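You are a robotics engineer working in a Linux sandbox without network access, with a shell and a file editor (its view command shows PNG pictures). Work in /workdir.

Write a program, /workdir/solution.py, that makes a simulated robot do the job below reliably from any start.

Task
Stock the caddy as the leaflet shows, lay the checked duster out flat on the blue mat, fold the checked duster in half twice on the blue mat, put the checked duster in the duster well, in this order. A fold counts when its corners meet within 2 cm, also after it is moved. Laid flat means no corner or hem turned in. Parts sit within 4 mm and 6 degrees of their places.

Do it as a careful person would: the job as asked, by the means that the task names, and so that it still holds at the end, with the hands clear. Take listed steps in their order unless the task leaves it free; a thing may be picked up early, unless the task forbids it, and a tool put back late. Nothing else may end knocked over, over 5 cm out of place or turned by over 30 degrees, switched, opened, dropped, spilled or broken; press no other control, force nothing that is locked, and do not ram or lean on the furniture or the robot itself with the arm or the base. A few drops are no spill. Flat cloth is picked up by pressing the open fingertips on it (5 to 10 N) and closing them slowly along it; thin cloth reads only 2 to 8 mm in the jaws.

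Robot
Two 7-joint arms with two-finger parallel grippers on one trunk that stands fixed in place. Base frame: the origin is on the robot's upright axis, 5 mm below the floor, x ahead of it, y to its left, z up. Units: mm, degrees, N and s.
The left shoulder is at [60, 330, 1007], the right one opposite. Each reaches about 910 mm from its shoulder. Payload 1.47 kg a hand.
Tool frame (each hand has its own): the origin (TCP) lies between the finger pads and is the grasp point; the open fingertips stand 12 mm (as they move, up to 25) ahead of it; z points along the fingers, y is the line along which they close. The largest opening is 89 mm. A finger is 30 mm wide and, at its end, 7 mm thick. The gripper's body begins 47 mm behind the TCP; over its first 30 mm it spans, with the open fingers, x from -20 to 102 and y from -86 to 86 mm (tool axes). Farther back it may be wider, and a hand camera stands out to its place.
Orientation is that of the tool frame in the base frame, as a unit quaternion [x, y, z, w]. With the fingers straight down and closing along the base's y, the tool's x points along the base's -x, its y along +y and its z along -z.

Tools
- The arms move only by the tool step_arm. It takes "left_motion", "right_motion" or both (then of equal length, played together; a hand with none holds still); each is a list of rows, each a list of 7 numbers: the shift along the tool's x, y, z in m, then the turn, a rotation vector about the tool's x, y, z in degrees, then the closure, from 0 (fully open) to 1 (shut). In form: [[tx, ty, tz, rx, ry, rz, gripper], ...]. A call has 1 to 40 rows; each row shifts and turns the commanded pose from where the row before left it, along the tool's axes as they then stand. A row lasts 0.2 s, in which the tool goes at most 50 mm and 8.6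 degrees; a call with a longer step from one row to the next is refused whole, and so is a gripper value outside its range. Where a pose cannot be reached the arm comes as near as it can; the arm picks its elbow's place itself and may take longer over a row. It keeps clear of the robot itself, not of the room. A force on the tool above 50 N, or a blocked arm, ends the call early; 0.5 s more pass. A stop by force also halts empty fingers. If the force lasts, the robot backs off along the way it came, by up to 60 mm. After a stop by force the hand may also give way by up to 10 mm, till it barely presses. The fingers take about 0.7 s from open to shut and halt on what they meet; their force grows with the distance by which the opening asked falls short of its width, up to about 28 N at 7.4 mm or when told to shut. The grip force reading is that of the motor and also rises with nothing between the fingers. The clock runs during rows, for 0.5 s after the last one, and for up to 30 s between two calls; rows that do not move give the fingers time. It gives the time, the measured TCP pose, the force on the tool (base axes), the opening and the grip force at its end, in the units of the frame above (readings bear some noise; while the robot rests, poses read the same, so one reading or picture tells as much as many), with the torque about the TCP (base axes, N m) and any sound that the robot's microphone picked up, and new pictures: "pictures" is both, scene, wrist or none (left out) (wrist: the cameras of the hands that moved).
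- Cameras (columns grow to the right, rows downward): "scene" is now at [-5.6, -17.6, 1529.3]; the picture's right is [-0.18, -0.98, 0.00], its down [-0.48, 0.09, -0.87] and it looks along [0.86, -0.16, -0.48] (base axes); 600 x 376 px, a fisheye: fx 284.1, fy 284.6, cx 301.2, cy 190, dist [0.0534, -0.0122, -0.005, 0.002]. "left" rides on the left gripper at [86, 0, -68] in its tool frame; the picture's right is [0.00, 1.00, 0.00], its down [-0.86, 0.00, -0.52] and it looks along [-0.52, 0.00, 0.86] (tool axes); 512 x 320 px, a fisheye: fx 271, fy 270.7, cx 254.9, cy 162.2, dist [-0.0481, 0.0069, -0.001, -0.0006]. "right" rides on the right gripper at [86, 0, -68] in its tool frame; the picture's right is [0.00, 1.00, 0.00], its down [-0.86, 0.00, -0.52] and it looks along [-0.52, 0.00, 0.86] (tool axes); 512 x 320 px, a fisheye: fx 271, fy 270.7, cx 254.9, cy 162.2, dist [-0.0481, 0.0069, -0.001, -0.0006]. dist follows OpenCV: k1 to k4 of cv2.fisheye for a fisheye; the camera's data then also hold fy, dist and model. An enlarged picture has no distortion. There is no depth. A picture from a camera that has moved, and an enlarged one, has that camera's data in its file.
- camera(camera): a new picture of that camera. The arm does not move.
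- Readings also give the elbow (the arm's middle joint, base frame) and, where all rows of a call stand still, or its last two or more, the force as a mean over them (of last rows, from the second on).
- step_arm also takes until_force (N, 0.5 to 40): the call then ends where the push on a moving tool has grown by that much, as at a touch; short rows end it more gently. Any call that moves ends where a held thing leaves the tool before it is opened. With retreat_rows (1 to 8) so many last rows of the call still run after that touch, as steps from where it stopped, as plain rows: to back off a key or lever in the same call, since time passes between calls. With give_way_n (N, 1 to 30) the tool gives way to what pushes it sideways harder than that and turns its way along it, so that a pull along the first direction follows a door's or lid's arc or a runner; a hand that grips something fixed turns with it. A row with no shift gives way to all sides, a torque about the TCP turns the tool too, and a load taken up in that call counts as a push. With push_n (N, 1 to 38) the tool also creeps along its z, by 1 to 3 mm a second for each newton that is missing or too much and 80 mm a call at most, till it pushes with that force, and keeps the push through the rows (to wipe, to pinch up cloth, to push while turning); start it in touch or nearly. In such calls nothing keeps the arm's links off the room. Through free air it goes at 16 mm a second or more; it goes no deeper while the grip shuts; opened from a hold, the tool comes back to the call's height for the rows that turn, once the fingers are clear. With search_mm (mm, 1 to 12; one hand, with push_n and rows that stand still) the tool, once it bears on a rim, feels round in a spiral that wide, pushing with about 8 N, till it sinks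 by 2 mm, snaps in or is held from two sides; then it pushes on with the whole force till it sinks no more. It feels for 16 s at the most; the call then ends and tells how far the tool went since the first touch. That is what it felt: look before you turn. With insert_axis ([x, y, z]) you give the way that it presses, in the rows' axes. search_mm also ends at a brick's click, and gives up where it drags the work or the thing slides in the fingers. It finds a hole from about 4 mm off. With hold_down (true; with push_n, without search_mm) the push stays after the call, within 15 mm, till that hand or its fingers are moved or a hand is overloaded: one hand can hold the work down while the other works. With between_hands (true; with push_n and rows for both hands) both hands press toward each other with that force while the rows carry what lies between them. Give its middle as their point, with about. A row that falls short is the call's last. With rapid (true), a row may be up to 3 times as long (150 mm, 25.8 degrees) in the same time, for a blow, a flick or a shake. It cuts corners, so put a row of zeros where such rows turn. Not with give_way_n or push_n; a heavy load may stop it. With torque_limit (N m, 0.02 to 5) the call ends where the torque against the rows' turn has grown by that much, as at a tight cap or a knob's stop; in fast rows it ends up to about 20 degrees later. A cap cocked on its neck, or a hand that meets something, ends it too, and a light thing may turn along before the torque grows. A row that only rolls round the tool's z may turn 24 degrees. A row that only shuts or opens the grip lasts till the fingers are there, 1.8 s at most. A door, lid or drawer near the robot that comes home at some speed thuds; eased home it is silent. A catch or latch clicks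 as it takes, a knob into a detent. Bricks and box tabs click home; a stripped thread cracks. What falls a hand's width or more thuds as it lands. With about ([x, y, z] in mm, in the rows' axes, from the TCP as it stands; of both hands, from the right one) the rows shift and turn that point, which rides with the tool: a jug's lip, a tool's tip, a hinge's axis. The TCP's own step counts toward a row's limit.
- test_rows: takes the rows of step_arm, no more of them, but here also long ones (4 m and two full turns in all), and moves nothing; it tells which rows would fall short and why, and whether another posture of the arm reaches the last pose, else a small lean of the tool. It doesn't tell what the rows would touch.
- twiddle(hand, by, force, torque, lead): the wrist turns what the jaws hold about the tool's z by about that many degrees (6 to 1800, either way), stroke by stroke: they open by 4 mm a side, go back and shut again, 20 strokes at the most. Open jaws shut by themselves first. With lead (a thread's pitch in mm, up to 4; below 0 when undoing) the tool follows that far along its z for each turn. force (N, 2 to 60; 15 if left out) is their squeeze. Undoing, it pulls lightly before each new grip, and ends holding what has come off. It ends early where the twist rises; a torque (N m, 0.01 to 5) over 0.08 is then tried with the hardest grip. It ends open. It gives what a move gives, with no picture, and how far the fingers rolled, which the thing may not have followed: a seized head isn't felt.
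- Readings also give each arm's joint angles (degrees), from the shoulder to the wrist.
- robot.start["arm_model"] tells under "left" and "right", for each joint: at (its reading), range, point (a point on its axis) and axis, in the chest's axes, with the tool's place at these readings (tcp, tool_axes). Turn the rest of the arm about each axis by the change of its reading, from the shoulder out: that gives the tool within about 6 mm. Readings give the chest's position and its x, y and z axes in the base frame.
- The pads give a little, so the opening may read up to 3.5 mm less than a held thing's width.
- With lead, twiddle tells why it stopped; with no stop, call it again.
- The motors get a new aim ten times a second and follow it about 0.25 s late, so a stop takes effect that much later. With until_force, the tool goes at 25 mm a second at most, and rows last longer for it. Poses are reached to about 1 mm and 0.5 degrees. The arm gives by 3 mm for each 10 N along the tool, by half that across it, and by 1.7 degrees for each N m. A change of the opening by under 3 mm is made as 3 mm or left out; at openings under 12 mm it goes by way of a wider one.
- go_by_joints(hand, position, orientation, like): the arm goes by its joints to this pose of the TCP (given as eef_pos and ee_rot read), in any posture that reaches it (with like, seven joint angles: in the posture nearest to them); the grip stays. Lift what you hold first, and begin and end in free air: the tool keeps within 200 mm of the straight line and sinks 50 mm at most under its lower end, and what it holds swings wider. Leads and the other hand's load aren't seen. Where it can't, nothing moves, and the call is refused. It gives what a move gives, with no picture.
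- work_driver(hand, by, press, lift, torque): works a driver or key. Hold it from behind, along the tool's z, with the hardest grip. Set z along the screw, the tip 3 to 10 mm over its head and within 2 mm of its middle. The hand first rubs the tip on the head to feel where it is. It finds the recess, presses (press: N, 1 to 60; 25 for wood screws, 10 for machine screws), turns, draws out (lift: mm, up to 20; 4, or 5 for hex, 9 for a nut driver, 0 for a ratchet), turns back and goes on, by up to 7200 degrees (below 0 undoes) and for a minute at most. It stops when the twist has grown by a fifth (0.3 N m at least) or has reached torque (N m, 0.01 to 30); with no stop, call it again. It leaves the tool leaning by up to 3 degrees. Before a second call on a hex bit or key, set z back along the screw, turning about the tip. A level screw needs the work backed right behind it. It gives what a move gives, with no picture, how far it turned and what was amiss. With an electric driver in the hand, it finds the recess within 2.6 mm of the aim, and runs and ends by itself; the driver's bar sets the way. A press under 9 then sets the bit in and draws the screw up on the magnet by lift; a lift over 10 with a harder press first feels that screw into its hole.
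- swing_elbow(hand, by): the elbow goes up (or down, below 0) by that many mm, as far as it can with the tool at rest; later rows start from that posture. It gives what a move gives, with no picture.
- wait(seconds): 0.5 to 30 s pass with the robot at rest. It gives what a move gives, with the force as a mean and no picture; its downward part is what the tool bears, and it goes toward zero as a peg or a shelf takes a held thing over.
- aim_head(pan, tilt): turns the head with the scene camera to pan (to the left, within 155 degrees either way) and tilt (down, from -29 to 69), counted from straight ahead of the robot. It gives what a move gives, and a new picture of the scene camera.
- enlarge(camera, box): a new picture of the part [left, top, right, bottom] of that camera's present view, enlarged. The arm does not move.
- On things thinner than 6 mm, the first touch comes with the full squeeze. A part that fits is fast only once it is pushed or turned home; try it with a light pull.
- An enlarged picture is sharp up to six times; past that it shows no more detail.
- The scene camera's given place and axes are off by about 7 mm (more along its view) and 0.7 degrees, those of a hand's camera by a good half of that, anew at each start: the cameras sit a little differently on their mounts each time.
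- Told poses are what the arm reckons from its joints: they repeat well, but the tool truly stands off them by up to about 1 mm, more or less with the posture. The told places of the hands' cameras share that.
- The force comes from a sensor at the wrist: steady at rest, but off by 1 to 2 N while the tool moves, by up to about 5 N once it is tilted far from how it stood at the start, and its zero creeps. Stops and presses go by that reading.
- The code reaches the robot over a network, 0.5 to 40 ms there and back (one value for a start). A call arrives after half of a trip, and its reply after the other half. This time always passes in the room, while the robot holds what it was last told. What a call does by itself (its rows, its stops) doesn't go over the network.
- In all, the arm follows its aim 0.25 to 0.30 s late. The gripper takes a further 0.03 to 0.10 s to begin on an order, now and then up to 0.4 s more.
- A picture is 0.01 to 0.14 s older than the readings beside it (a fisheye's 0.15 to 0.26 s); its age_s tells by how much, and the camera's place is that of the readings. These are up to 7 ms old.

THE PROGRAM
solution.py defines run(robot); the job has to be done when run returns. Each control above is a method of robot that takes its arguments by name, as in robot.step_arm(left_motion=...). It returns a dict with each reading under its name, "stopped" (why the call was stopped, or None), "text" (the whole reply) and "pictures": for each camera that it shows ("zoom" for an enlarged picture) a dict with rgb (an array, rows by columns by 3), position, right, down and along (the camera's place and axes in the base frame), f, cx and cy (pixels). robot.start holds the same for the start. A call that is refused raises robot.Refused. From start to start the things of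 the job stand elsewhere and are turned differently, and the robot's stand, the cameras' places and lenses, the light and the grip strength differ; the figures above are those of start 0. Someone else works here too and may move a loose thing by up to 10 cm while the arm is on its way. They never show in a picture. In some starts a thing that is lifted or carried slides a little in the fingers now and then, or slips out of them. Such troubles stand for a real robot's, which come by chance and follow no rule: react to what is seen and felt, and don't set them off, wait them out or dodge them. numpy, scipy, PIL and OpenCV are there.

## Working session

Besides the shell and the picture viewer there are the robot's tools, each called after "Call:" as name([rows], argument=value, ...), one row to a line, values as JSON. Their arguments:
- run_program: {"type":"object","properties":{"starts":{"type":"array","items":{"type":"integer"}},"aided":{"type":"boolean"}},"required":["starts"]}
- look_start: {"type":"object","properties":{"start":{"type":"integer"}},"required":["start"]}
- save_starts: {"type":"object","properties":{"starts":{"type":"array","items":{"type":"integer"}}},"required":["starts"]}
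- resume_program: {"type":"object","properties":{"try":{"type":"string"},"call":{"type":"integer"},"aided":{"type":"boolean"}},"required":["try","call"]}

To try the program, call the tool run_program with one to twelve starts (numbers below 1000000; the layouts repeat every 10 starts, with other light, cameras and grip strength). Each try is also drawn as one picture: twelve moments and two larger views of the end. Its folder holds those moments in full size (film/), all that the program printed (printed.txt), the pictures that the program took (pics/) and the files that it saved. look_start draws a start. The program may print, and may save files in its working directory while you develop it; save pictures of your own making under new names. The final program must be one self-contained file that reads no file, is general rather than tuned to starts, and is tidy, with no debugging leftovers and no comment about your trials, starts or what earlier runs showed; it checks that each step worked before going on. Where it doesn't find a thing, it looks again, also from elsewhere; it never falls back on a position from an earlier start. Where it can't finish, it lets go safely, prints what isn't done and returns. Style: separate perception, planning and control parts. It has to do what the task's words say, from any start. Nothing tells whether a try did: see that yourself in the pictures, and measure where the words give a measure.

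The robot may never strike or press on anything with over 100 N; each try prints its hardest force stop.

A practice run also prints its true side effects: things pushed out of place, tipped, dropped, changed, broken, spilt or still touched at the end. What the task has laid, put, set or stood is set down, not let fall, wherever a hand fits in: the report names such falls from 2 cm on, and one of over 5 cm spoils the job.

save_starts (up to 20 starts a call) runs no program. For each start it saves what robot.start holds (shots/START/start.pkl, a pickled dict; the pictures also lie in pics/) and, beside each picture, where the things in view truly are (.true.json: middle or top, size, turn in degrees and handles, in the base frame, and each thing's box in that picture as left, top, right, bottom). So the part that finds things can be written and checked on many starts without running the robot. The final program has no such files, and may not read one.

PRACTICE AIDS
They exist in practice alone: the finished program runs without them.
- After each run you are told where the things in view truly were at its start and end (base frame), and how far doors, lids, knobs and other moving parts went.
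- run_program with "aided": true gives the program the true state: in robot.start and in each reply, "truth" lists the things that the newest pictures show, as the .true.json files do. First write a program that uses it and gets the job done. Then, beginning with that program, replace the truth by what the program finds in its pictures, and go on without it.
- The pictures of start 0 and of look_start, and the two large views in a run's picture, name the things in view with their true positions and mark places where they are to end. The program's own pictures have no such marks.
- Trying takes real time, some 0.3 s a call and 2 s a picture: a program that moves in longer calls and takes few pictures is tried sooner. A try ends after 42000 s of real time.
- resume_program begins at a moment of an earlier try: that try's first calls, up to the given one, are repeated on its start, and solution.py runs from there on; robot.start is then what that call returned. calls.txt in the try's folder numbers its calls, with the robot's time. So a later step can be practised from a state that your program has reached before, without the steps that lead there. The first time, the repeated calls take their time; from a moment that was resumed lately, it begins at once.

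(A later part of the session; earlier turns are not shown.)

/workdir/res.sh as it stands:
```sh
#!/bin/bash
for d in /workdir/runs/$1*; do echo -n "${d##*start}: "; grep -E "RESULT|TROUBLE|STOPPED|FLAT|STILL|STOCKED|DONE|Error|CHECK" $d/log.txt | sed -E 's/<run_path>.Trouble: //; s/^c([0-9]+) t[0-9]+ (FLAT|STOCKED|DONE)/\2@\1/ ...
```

Call:
run_program(starts=[190,191,192,193,194,195,196,197,198,199,184,186], aided=true)

```text
start 190: the program ran to its end; ended at 2002 s after 986 calls; force stops 0; side effects: none; picture: runs/120_start190/film.png
truly, at the start (base frame, mm): chalk carton middle [568.0, 447.0, 799.0], turned -89.0 degrees; chalk carton middle [570.0, 359.0, 799.0], turned -89.0 degrees; chalk carton middle [572.0, 271.0, 799.0], turned -89.0 degrees; chalk carton middle [574.0, 183.0, 799.0], turned -89.0 degrees; board rubber middle [586.0, -2.0, 774.0], turned 9.0 degrees; chalk holder middle [730.0, 17.0, 808.0], turned -89.0 degrees; checked duster middle [722.0, -270.0, 763.0], its own corners [[716.0, -217.0, 746.0], [643.0, -245.0, 762.0], [757.0, -409.0, 746.0], [777.0, -230.0, 748.0]], 25% lying open; blue mat top [723.0, -257.0, 745.0], turned -89.0 degrees; duster well top [747.0, 172.0, 761.0], turned -89.0 degrees; caddy kit board middle [697.0, 242.0, 763.0], turned -89.0 degrees; blackboard caddy middle [745.0, 243.0, 774.0], turned -89.0 degrees
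truly, at the end (base frame, mm): chalk carton middle [766.0, 387.0, 804.0], turned -89.0 degrees; chalk carton middle [663.0, 384.0, 804.0], turned -89.0 degrees; chalk carton middle [819.0, 388.0, 804.0], turned -89.0 degrees; chalk carton middle [715.0, 386.0, 804.0], turned -89.0 degrees; board rubber middle [790.0, 311.0, 779.0], turned 91.0 degrees; chalk holder middle [676.0, 308.0, 815.0], turned -58.0 degrees; checked duster middle [750.0, 168.0, 766.0], its own corners [[818.0, 233.0, 768.0], [807.0, 229.0, 767.0], [820.0, 232.0, 767.0], [817.0, 232.0, 764.0]], 25% lying open; blue mat top [723.0, -257.0, 745.0], turned -89.0 degrees; duster well top [747.0, 172.0, 761.0], turned -89.0 degrees

start 191: the program ran to its end; ended at 1170 s after 575 calls; force stops 0; side effects: none; picture: runs/120_start191/film.png
truly, at the start (base frame, mm): chalk carton middle [597.0, 462.0, 785.0], turned -95.0 degrees; chalk carton middle [589.0, 375.0, 785.0], turned -95.0 degrees; chalk carton middle [581.0, 287.0, 785.0], turned -95.0 degrees; chalk carton middle [573.0, 200.0, 785.0], turned -95.0 degrees; board rubber middle [565.0, 11.0, 761.0], turned 162.0 degrees; chalk holder middle [710.0, 16.0, 795.0], turned -95.0 degrees; checked duster middle [660.0, -279.0, 747.0], its own corners [[650.0, -219.0, 733.0], [578.0, -249.0, 738.0], [689.0, -395.0, 733.0], [711.0, -234.0, 734.0]], 30% lying open; blue mat top [672.0, -255.0, 732.0], turned -95.0 degrees; duster well top [744.0, 169.0, 748.0], turned -95.0 degrees; caddy kit board middle [703.0, 244.0, 749.0], turned -95.0 degrees; blackboard caddy middle [750.0, 240.0, 760.0], turned -95.0 degrees
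truly, at the end (base frame, mm): chalk carton middle [787.0, 381.0, 790.0], turned -95.0 degrees; chalk carton middle [684.0, 390.0, 790.0], turned -95.0 degrees; chalk carton middle [838.0, 376.0, 790.0], turned -95.0 degrees; chalk carton middle [736.0, 385.0, 790.0], turned -96.0 degrees; board rubber middle [802.0, 302.0, 766.0], turned -95.0 degrees; chalk holder middle [689.0, 311.0, 802.0], turned -79.0 degrees; checked duster middle [749.0, 168.0, 755.0], its own corners [[834.0, 223.0, 761.0], [821.0, 223.0, 754.0], [819.0, 226.0, 753.0], [811.0, 218.0, 760.0]], 25% lying open; blue mat top [672.0, -255.0, 732.0], turned -95.0 degrees; duster well top [744.0, 169.0, 748.0], turned -95.0 degrees

start 192: the program ran to its end; ended at 896 s after 435 calls; force stops 0; side effects: none; picture: runs/120_start192/film.png
truly, at the start (base frame, mm): chalk carton middle [508.0, 498.0, 799.0], turned -104.0 degrees; chalk carton middle [542.0, 382.0, 799.0], turned -88.0 degrees; chalk carton middle [544.0, 294.0, 799.0], turned -88.0 degrees; chalk carton middle [547.0, 206.0, 799.0], turned -88.0 degrees; board rubber middle [548.0, -2.0, 773.0], turned -35.0 degrees; chalk holder middle [704.0, 40.0, 809.0], turned -88.0 degrees; checked duster middle [769.0, -246.0, 761.0], its own corners [[739.0, -202.0, 747.0], [676.0, -229.0, 758.0], [813.0, -377.0, 747.0], [809.0, -207.0, 748.0]], 30% lying open; blue mat top [699.0, -234.0, 746.0], turned -88.0 degrees; duster well top [720.0, 196.0, 762.0], turned -88.0 degrees; caddy kit board middle [670.0, 265.0, 763.0], turned -88.0 degrees; blackboard caddy middle [718.0, 267.0, 774.0], turned -88.0 degrees
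truly, at the end (base frame, mm): chalk carton middle [738.0, 411.0, 804.0], turned -88.0 degrees; chalk carton middle [634.0, 408.0, 804.0], turned -89.0 degrees; chalk carton middle [790.0, 412.0, 804.0], turned -89.0 degrees; chalk carton middle [686.0, 410.0, 804.0], turned -88.0 degrees; board rubber middle [762.0, 334.0, 780.0], turned -88.0 degrees; chalk holder middle [648.0, 331.0, 816.0], turned -58.0 degrees; checked duster middle [738.0, 197.0, 769.0], its own corners [[804.0, 266.0, 767.0], [791.0, 270.0, 766.0], [806.0, 263.0, 770.0], [802.0, 265.0, 768.0]], 25% lying open; blue mat top [699.0, -234.0, 746.0], turned -88.0 degrees; duster well top [720.0, 196.0, 762.0], turned -88.0 degrees

start 193: the program ran to its end; ended at 1832 s after 907 calls; force stops 0; side effects: none; picture: runs/120_start193/film.png
truly, at the start (base frame, mm): chalk carton middle [529.0, 475.0, 798.0], turned -88.0 degrees; chalk carton middle [532.0, 387.0, 798.0], turned -88.0 degrees; chalk carton middle [534.0, 299.0, 798.0], turned -88.0 degrees; chalk carton middle [537.0, 211.0, 798.0], turned -88.0 degrees; board rubber middle [542.0, 24.0, 774.0], turned 115.0 degrees; chalk holder middle [695.0, 46.0, 808.0], turned -88.0 degrees; checked duster middle [754.0, -223.0, 763.0], its own corners [[735.0, -167.0, 745.0], [668.0, -229.0, 761.0], [812.0, -297.0, 745.0], [815.0, -184.0, 745.0]], 24% lying open; blue mat top [691.0, -228.0, 745.0], turned -88.0 degrees; duster well top [711.0, 202.0, 761.0], turned -88.0 degrees
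truly, at the end (base frame, mm): chalk carton middle [728.0, 417.0, 803.0], turned -88.0 degrees; chalk carton middle [624.0, 414.0, 803.0], turned -89.0 degrees; chalk carton middle [780.0, 418.0, 803.0], turned -88.0 degrees; chalk carton middle [676.0, 415.0, 803.0], turned -88.0 degrees; board rubber middle [751.0, 340.0, 779.0], turned 92.0 degrees; chalk holder middle [638.0, 336.0, 815.0], turned -56.0 degrees; checked duster middle [717.0, 200.0, 767.0], its own corners [[780.0, 265.0, 764.0], [771.0, 260.0, 768.0], [783.0, 270.0, 761.0], [781.0, 265.0, 765.0]], 25% lying open; blue mat top [691.0, -228.0, 745.0], turned -88.0 degrees; duster well top [711.0, 202.0, 761.0], turned -88.0 degrees

start 194: the program ran to its end; ended at 3720 s after 1818 calls; force stops 0; side effects: none; picture: runs/120_start194/film.png
truly, at the start (base frame, mm): chalk carton middle [520.0, 564.0, 801.0], turned 79.0 degrees; chalk carton middle [562.0, 450.0, 801.0], turned -90.0 degrees; chalk carton middle [553.0, 174.0, 801.0], turned 165.0 degrees; chalk carton middle [562.0, 274.0, 801.0], turned -90.0 degrees; board rubber middle [627.0, 75.0, 776.0], turned 177.0 degrees; chalk holder middle [716.0, 105.0, 810.0], turned -90.0 degrees; checked duster middle [763.0, -196.0, 764.0], its own corners [[747.0, -145.0, 748.0], [671.0, -176.0, 763.0], [807.0, -312.0, 748.0], [799.0, -149.0, 753.0]], 29% lying open; blue mat top [704.0, -169.0, 747.0], turned -90.0 degrees; duster well top [736.0, 260.0, 763.0], turned -90.0 degrees; caddy kit board middle [687.0, 331.0, 765.0], turned -90.0 degrees
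truly, at the end (base frame, mm): chalk carton middle [768.0, 479.0, 806.0], turned 95.0 degrees; chalk carton middle [664.0, 471.0, 806.0], turned -85.0 degrees; chalk carton middle [820.0, 482.0, 806.0], turned -86.0 degrees; chalk carton middle [716.0, 475.0, 806.0], turned -86.0 degrees; board rubber middle [794.0, 403.0, 781.0], turned -86.0 degrees; chalk holder middle [682.0, 395.0, 817.0], turned 39.0 degrees; checked duster middle [748.0, 263.0, 770.0], its own corners [[809.0, 338.0, 766.0], [820.0, 319.0, 770.0], [812.0, 335.0, 764.0], [810.0, 334.0, 766.0]], 25% lying open; blue mat top [704.0, -169.0, 747.0], turned -90.0 degrees; duster well top [760.0, 264.0, 763.0], turned -86.0 degrees

start 195: the program ran to its end; ended at 1256 s after 608 calls; force stops 0; side effects: none; picture: runs/120_start195/film.png
truly, at the start (base frame, mm): chalk carton middle [503.0, 570.0, 793.0], turned -85.0 degrees; chalk carton middle [510.0, 482.0, 793.0], turned -85.0 degrees; chalk carton middle [518.0, 395.0, 793.0], turned -85.0 degrees; chalk carton middle [525.0, 307.0, 793.0], turned -85.0 degrees; board rubber middle [534.0, 188.0, 768.0], turned 5.0 degrees; chalk holder middle [691.0, 150.0, 802.0], turned -85.0 degrees; checked duster middle [763.0, -131.0, 754.0], its own corners [[708.0, -100.0, 740.0], [682.0, -174.0, 755.0], [863.0, -171.0, 740.0], [773.0, -61.0, 740.0]], 29% lying open; blue mat top [700.0, -124.0, 739.0], turned -85.0 degrees; duster well top [698.0, 306.0, 755.0], turned -85.0 degrees; caddy kit board middle [645.0, 373.0, 757.0], turned -85.0 degrees
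truly, at the end (base frame, mm): chalk carton middle [705.0, 521.0, 798.0], turned -85.0 degrees; chalk carton middle [601.0, 513.0, 798.0], turned -85.0 degrees; chalk carton middle [757.0, 526.0, 798.0], turned -85.0 degrees; chalk carton middle [653.0, 517.0, 798.0], turned -86.0 degrees; board rubber middle [733.0, 446.0, 773.0], turned 95.0 degrees; chalk holder middle [620.0, 437.0, 809.0], turned -70.0 degrees; checked duster middle [699.0, 309.0, 759.0], its own corners [[771.0, 374.0, 759.0], [771.0, 371.0, 756.0], [761.0, 375.0, 762.0], [768.0, 376.0, 765.0]], 25% lying open; blue mat top [700.0, -124.0, 739.0], turned -85.0 degrees; duster well top [698.0, 306.0, 755.0], turned -85.0 degrees; blackboard caddy middle [693.0, 377.0, 768.0], turned -85.0 degrees; caddy kit board middle [645.0, 373.0, 757.0], turned -85.0 degrees

start 196: the program ran to its end; ended at 1150 s after 561 calls; force stops 0; side effects: none; picture: runs/120_start196/film.png
truly, at the start (base frame, mm): chalk carton middle [547.0, 401.0, 787.0], turned -88.0 degrees; chalk carton middle [550.0, 313.0, 787.0], turned -88.0 degrees; chalk carton middle [553.0, 225.0, 787.0], turned -88.0 degrees; chalk carton middle [556.0, 137.0, 787.0], turned -88.0 degrees; board rubber middle [547.0, 33.0, 762.0], turned -35.0 degrees; chalk holder middle [715.0, -28.0, 796.0], turned -88.0 degrees; checked duster middle [699.0, -289.0, 749.0], its own corners [[682.0, -230.0, 734.0], [615.0, -273.0, 743.0], [727.0, -416.0, 734.0], [758.0, -246.0, 736.0]], 30% lying open; blue mat top [711.0, -302.0, 733.0], turned -88.0 degrees; duster well top [730.0, 128.0, 749.0], turned -88.0 degrees; caddy kit board middle [679.0, 197.0, 751.0], turned -88.0 degrees; blackboard caddy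 middle [727.0, 199.0, 762.0], turned -88.0 degrees
truly, at the end (base frame, mm): chalk carton middle [747.0, 343.0, 792.0], turned -88.0 degrees; chalk carton middle [643.0, 339.0, 792.0], turned -88.0 degrees; chalk carton middle [799.0, 344.0, 792.0], turned -88.0 degrees; chalk carton middle [695.0, 340.0, 792.0], turned -88.0 degrees; board rubber middle [770.0, 266.0, 767.0], turned -88.0 degrees; chalk holder middle [657.0, 262.0, 803.0], turned -72.0 degrees; checked duster middle [738.0, 126.0, 753.0], its own corners [[805.0, 195.0, 755.0], [805.0, 189.0, 757.0], [802.0, 191.0, 750.0], [795.0, 199.0, 758.0]], 25% lying open; blue mat top [711.0, -302.0, 733.0], turned -88.0 degrees; duster well top [730.0, 128.0, 749.0], turned -88.0 degrees

start 197: the program ran to its end; ended at 874 s after 428 calls; force stops 0; side effects: none; picture: runs/120_start197/film.png
truly, at the start (base frame, mm): chalk carton middle [525.0, 593.0, 785.0], turned -86.0 degrees; chalk carton middle [531.0, 505.0, 785.0], turned -86.0 degrees; chalk carton middle [538.0, 418.0, 785.0], turned -86.0 degrees; chalk carton middle [557.0, 206.0, 785.0], turned 16.0 degrees; board rubber middle [623.0, 126.0, 758.0], turned 132.0 degrees; chalk holder middle [710.0, 172.0, 795.0], turned -86.0 degrees; checked duster middle [705.0, -111.0, 749.0], its own corners [[679.0, -59.0, 733.0], [618.0, -80.0, 740.0], [744.0, -180.0, 733.0], [738.0, -51.0, 739.0]], 26% lying open; blue mat top [719.0, -102.0, 732.0], turned -86.0 degrees; duster well top [719.0, 328.0, 748.0], turned -86.0 degrees; caddy kit board middle [665.0, 395.0, 749.0], turned -86.0 degrees; blackboard caddy middle [713.0, 399.0, 760.0], turned -86.0 degrees
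truly, at the end (base frame, mm): chalk carton middle [727.0, 544.0, 790.0], turned -85.0 degrees; chalk carton middle [624.0, 536.0, 790.0], turned -85.0 degrees; chalk carton middle [779.0, 548.0, 790.0], turned -86.0 degrees; chalk carton middle [676.0, 540.0, 790.0], turned 94.0 degrees; board rubber middle [753.0, 469.0, 766.0], turned 95.0 degrees; chalk holder middle [641.0, 460.0, 802.0], turned -57.0 degrees; checked duster middle [722.0, 326.0, 752.0], its own corners [[786.0, 393.0, 753.0], [772.0, 391.0, 756.0], [789.0, 395.0, 758.0], [786.0, 400.0, 758.0]], 25% lying open; blue mat top [719.0, -102.0, 732.0], turned -86.0 degrees; duster well top [719.0, 328.0, 748.0], turned -86.0 degrees; blackboard caddy middle [714.0, 399.0, 760.0], turned -86.0 degrees; caddy kit board middle [665.0, 395.0, 749.0], turned -86.0 degrees

start 198: the program ran to its end; ended at 1391 s after 679 calls; force stops 0; side effects: none; picture: runs/120_start198/film.png
truly, at the start (base frame, mm): chalk carton middle [549.0, 411.0, 797.0], turned -90.0 degrees; chalk carton middle [549.0, 323.0, 797.0], turned -90.0 degrees; chalk carton middle [548.0, 235.0, 797.0], turned -90.0 degrees; chalk carton middle [617.0, -106.0, 756.0], turned -18.0 degrees; board rubber middle [535.0, 66.0, 773.0], turned -162.0 degrees; chalk holder middle [699.0, -24.0, 807.0], turned -90.0 degrees; checked duster middle [716.0, -341.0, 760.0], its own corners [[682.0, -305.0, 744.0], [632.0, -352.0, 758.0], [804.0, -436.0, 744.0], [738.0, -284.0, 747.0]], 26% lying open; blue mat top [684.0, -298.0, 744.0], turned -90.0 degrees; duster well top [720.0, 131.0, 760.0], turned -90.0 degrees; caddy kit board middle [673.0, 202.0, 761.0], turned -90.0 degrees; blackboard caddy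 middle [721.0, 202.0, 772.0], turned -90.0 degrees
truly, at the end (base frame, mm): chalk carton middle [745.0, 346.0, 802.0], turned -90.0 degrees; chalk carton middle [642.0, 346.0, 802.0], turned -90.0 degrees; chalk carton middle [798.0, 345.0, 802.0], turned -90.0 degrees; chalk carton middle [694.0, 346.0, 802.0], turned 89.0 degrees; board rubber middle [767.0, 267.0, 778.0], turned -91.0 degrees; chalk holder middle [653.0, 269.0, 814.0], turned -60.0 degrees; checked duster middle [726.0, 129.0, 764.0], its own corners [[797.0, 197.0, 760.0], [800.0, 185.0, 762.0], [793.0, 187.0, 760.0], [795.0, 197.0, 762.0]], 25% lying open; blue mat top [684.0, -298.0, 744.0], turned -90.0 degrees; duster well top [720.0, 131.0, 760.0], turned -90.0 degrees

start 199: the program ran to its end; ended at 3214 s after 1584 calls; force stops 0; side effects: none; picture: runs/120_start199/film.png
truly, at the start (base frame, mm): chalk carton middle [485.0, 726.0, 747.0], turned 35.0 degrees; chalk carton middle [528.0, 544.0, 789.0], turned -86.0 degrees; chalk carton middle [535.0, 456.0, 789.0], turned -86.0 degrees; chalk carton middle [541.0, 368.0, 789.0], turned -86.0 degrees; board rubber middle [581.0, 165.0, 762.0], turned 116.0 degrees; chalk holder middle [707.0, 210.0, 798.0], turned -86.0 degrees; checked duster middle [790.0, -103.0, 752.0], its own corners [[773.0, -45.0, 736.0], [697.0, -81.0, 742.0], [850.0, -187.0, 736.0], [838.0, -42.0, 736.0]], 30% lying open; blue mat top [714.0, -64.0, 735.0], turned -86.0 degrees; duster well top [715.0, 366.0, 751.0], turned -86.0 degrees
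truly, at the end (base frame, mm): chalk carton middle [723.0, 582.0, 794.0], turned -86.0 degrees; chalk carton middle [620.0, 573.0, 794.0], turned -86.0 degrees; chalk carton middle [775.0, 585.0, 794.0], turned -86.0 degrees; chalk carton middle [671.0, 577.0, 794.0], turned -86.0 degrees; board rubber middle [750.0, 507.0, 769.0], turned 94.0 degrees; chalk holder middle [637.0, 498.0, 805.0], turned -55.0 degrees; checked duster middle [727.0, 362.0, 760.0], its own corners [[800.0, 418.0, 752.0], [783.0, 441.0, 754.0], [792.0, 437.0, 762.0], [782.0, 320.0, 757.0]], 26% lying open; blue mat top [714.0, -64.0, 735.0], turned -86.0 degrees; duster well top [715.0, 366.0, 751.0], turned -86.0 degrees; caddy kit board middle [662.0, 434.0, 753.0], turned -86.0 degrees; blackboard caddy middle [710.0, 437.0, 764.0], turned -86.0 degrees

start 184: the program ran to its end; ended at 1024 s after 491 calls; force stops 0; side effects: none; picture: runs/120_start184/film.png
truly, at the start (base frame, mm): chalk carton middle [520.0, 564.0, 801.0], turned 79.0 degrees; chalk carton middle [562.0, 450.0, 801.0], turned -90.0 degrees; chalk carton middle [553.0, 174.0, 801.0], turned 165.0 degrees; chalk carton middle [562.0, 274.0, 801.0], turned -90.0 degrees; board rubber middle [627.0, 75.0, 776.0], turned 177.0 degrees; chalk holder middle [716.0, 105.0, 810.0], turned -90.0 degrees; checked duster middle [763.0, -196.0, 764.0], its own corners [[747.0, -145.0, 748.0], [671.0, -176.0, 763.0], [807.0, -312.0, 748.0], [799.0, -149.0, 753.0]], 29% lying open; blue mat top [704.0, -169.0, 747.0], turned -90.0 degrees; duster well top [736.0, 260.0, 763.0], turned -90.0 degrees
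truly, at the end (base frame, mm): chalk carton middle [759.0, 475.0, 806.0], turned 90.0 degrees; chalk carton middle [654.0, 474.0, 806.0], turned -90.0 degrees; chalk carton middle [811.0, 475.0, 806.0], turned -90.0 degrees; chalk carton middle [706.0, 474.0, 806.0], turned -90.0 degrees; board rubber middle [779.0, 398.0, 781.0], turned -89.0 degrees; chalk holder middle [667.0, 397.0, 817.0], turned -74.0 degrees; checked duster middle [746.0, 259.0, 769.0], its own corners [[814.0, 330.0, 769.0], [816.0, 323.0, 772.0], [816.0, 327.0, 766.0], [813.0, 332.0, 767.0]], 25% lying open; blue mat top [704.0, -169.0, 747.0], turned -90.0 degrees; duster well top [736.0, 260.0, 763.0], turned -90.0 degrees

start 186: the program ran to its end; ended at 1414 s after 708 calls; force stops 0; side effects: none; picture: runs/120_start186/film.png
truly, at the start (base frame, mm): chalk carton middle [547.0, 401.0, 787.0], turned -88.0 degrees; chalk carton middle [550.0, 313.0, 787.0], turned -88.0 degrees; chalk carton middle [553.0, 225.0, 787.0], turned -88.0 degrees; chalk carton middle [556.0, 137.0, 787.0], turned -88.0 degrees; board rubber middle [547.0, 33.0, 762.0], turned -35.0 degrees; chalk holder middle [715.0, -28.0, 796.0], turned -88.0 degrees; checked duster middle [699.0, -289.0, 749.0], its own corners [[682.0, -230.0, 734.0], [615.0, -273.0, 743.0], [727.0, -416.0, 734.0], [758.0, -246.0, 736.0]], 30% lying open; blue mat top [711.0, -302.0, 733.0], turned -88.0 degrees; duster well top [730.0, 128.0, 749.0], turned -88.0 degrees; caddy kit board middle [679.0, 197.0, 751.0], turned -88.0 degrees; blackboard caddy middle [727.0, 199.0, 762.0], turned -88.0 degrees
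truly, at the end (base frame, mm): chalk carton middle [747.0, 343.0, 792.0], turned -88.0 degrees; chalk carton middle [643.0, 338.0, 792.0], turned -88.0 degrees; chalk carton middle [799.0, 344.0, 792.0], turned -88.0 degrees; chalk carton middle [695.0, 341.0, 792.0], turned -88.0 degrees; board rubber middle [771.0, 266.0, 767.0], turned -89.0 degrees; chalk holder middle [658.0, 262.0, 803.0], turned -73.0 degrees; checked duster middle [736.0, 125.0, 754.0], its own corners [[803.0, 188.0, 754.0], [803.0, 191.0, 750.0], [803.0, 195.0, 756.0], [801.0, 197.0, 755.0]], 24% lying open; blue mat top [711.0, -302.0, 733.0], turned -88.0 degrees; duster well top [730.0, 128.0, 749.0], turned -88.0 degrees
```

```bash
cd /workdir; ./res.sh 120 | cut -c1-900; grep -h "LEFT ON TOP" runs/120_*/log.txt | awk '{printf "%s ", $6}'
```

```text
184: STOCKED@128 FLAT@318 F1=7 T=6 F2=7 c448 CHECK 0.60 -1 -4 P=10 WELL=11 DONE@491 
186: c78 STOP (left hand): it sank and bears again, or is hel STOCKED@139 c257 STOP (right hand): the held thing left the tool; th c257 ! a move was stopped in row 18 (right hand): the he FLAT@425 F1=7 T=7 F2=12 c555 CHECK 0.20 6 3 P=13 c596 ! the fingers did not catch the hem c646 ! the fingers did not catch the hem WELL=9 DONE@708 
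190: STOCKED@125 FLAT@255 F1=12 T=13 F2=41 c384 CHECK -0.90 2 -2 c384 !! the duster's corners do not meet FLAT@759 F1=14 T=14 F2=13 c891 CHECK 0.50 3 -2 P=13 c933 ! the fingers did not catch the hem WELL=13 DONE@986 
191: c59 STOP (left hand): it sank and bears again, or is hel STOCKED@131 c197 ! the duster slipped out of the fingers c225 STOP (right hand): the held thing left the tool; th c225 ! a move was stopped in row 8 (right hand): the hel FLAT@410 F1=25 T=25 F2=22 c532 CHECK 0.40 2 -2 P=23 WELL=24 DONE@575 
192: c68 STOP (left hand): the held thing left the tool; the  c68 ! a move was stopped in row 5 (left hand): the held  STOCKED@141 FLAT@270 F1=6 T=6 F2=10 c391 CHECK 0.40 6 -1 P=11 WELL=17 DONE@435 
193: STOCKED@125 c211 ! the left hand fell short of its aim c311 ! the left hand fell short of its aim c318 ! the hands cannot get there c332 ! the hands cannot get there c351 ! the hands cannot get there c550 ! the left hand fell short of its aim c659 ! the duster has been moved FLAT@733 F1=18 T=19 F2=16 c864 CHECK 1.00 9 0 P=16 WELL=17 DONE@907 
194: c136 ! the chalk holder sits askew in the jaws STOCKED@176 c216 ! the duster has been moved c298 STOP (right hand): the held thing left the tool; th c298 ! a move was stopped in row 27 (right hand): the he FLAT@479 F1=21 T=26 F2=24 c609 CHECK -1.10 2 -4 c609 !! the duster's corners do not meet c624 ! the hands cannot get there c779 ! the duster has been moved c936 ! the duster has been moved c945 STOP (left hand): the arm was blocked (hand on some c946 ! the left hand fell short of its aim c956 STOP (left hand): the arm was blocked; the commande c957 ! the left hand fell short of its aim c966 STOP (left hand): the arm was blocked; the commande c967 ! the left hand fell short of its aim c976 STOP (left hand): the arm was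 blocked; the commande c987 ! the hands cannot get there c1140 ! the duster has been moved c1243 ! the duster has been moved c1245 !! the duster does not lie flat c12
195: STOCKED@123 FLAT@434 F1=7 T=7 F2=12 c564 CHECK 0.10 4 0 P=11 WELL=12 DONE@608 
196: c32 STOP (left hand): the held thing left the tool; the  c32 ! a move was stopped in row 6 (left hand): the held  STOCKED@137 c272 STOP (right hand): the held thing left the tool; th c272 ! a move was stopped in row 15 (right hand): the he FLAT@388 F1=13 T=11 F2=16 c518 CHECK 0.30 6 -2 P=14 WELL=14 DONE@561 
197: STOCKED@127 FLAT@257 F1=19 T=19 F2=21 c385 CHECK 0.30 7 0 P=21 WELL=18 DONE@428 
198: c68 ! something is in the fingers' way STOCKED@171 FLAT@514 F1=13 T=13 F2=14 c635 CHECK 0.10 4 0 P=14 WELL=13 DONE@679 
199: STOCKED@143 c316 ! the duster has been moved c431 STOP (left hand): the held thing left the tool; the c431 ! a move was stopped in row 5 (left hand): the held c482 STOP (left hand): the held thing left the tool; the c482 ! a move was stopped in row 17 (left hand): the hel c763 ! the duster has been moved c908 !! the duster does not lie flat c1133 STOP (right hand): the held thing left the tool; t c1133 ! a move was stopped in row 19 (right hand): the h c1141 ! the hands cannot get there FLAT@1412 F1=10 T=10 F2=120 c1541 CHECK 0.50 10 2 P=115 WELL=121 DONE@1584 
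False False True False True True False False False False False True True True 
```

```bash
cd /workdir && ls && wc -l src/*.py && ls runs 2>/dev/null | tail -20
```

```text
__pycache__
build.sh
exp
last.sh
lg.sh
lib.py
mk.sh
mksite.py
mont.py
old
ortho.py
pick.py
pics
res.sh
runs
shots
show.py
sm.sh
solution.py
src
src_040
src_064
src_090
src_094
src_097
src_104
src_109
src_110
src_111
src_117
src_120
start0
tmp
    88 src/dev.py
    85 src/explib.py
   195 src/p1_base.py
   196 src/p2_models.py
   264 src/p3_see.py
   270 src/p4_parts.py
   230 src/p5_cloth.py
   149 src/p6_plan.py
   260 src/p75_clothplan.py
   142 src/p7_partplan.py
   213 src/p8_control.py
    77 src/p90_site.py
   208 src/p92_stock.py
   508 src/p94_duster.py
    66 src/p96_run.py
  2951 total
112_start179
113_start179
114_start183
115_start113
116_start113
117_start113
118_start133
119_start133
120_start184
120_start186
120_start190
120_start191
120_start192
120_start193
120_start194
120_start195
120_start196
120_start197
120_start198
120_start199
```

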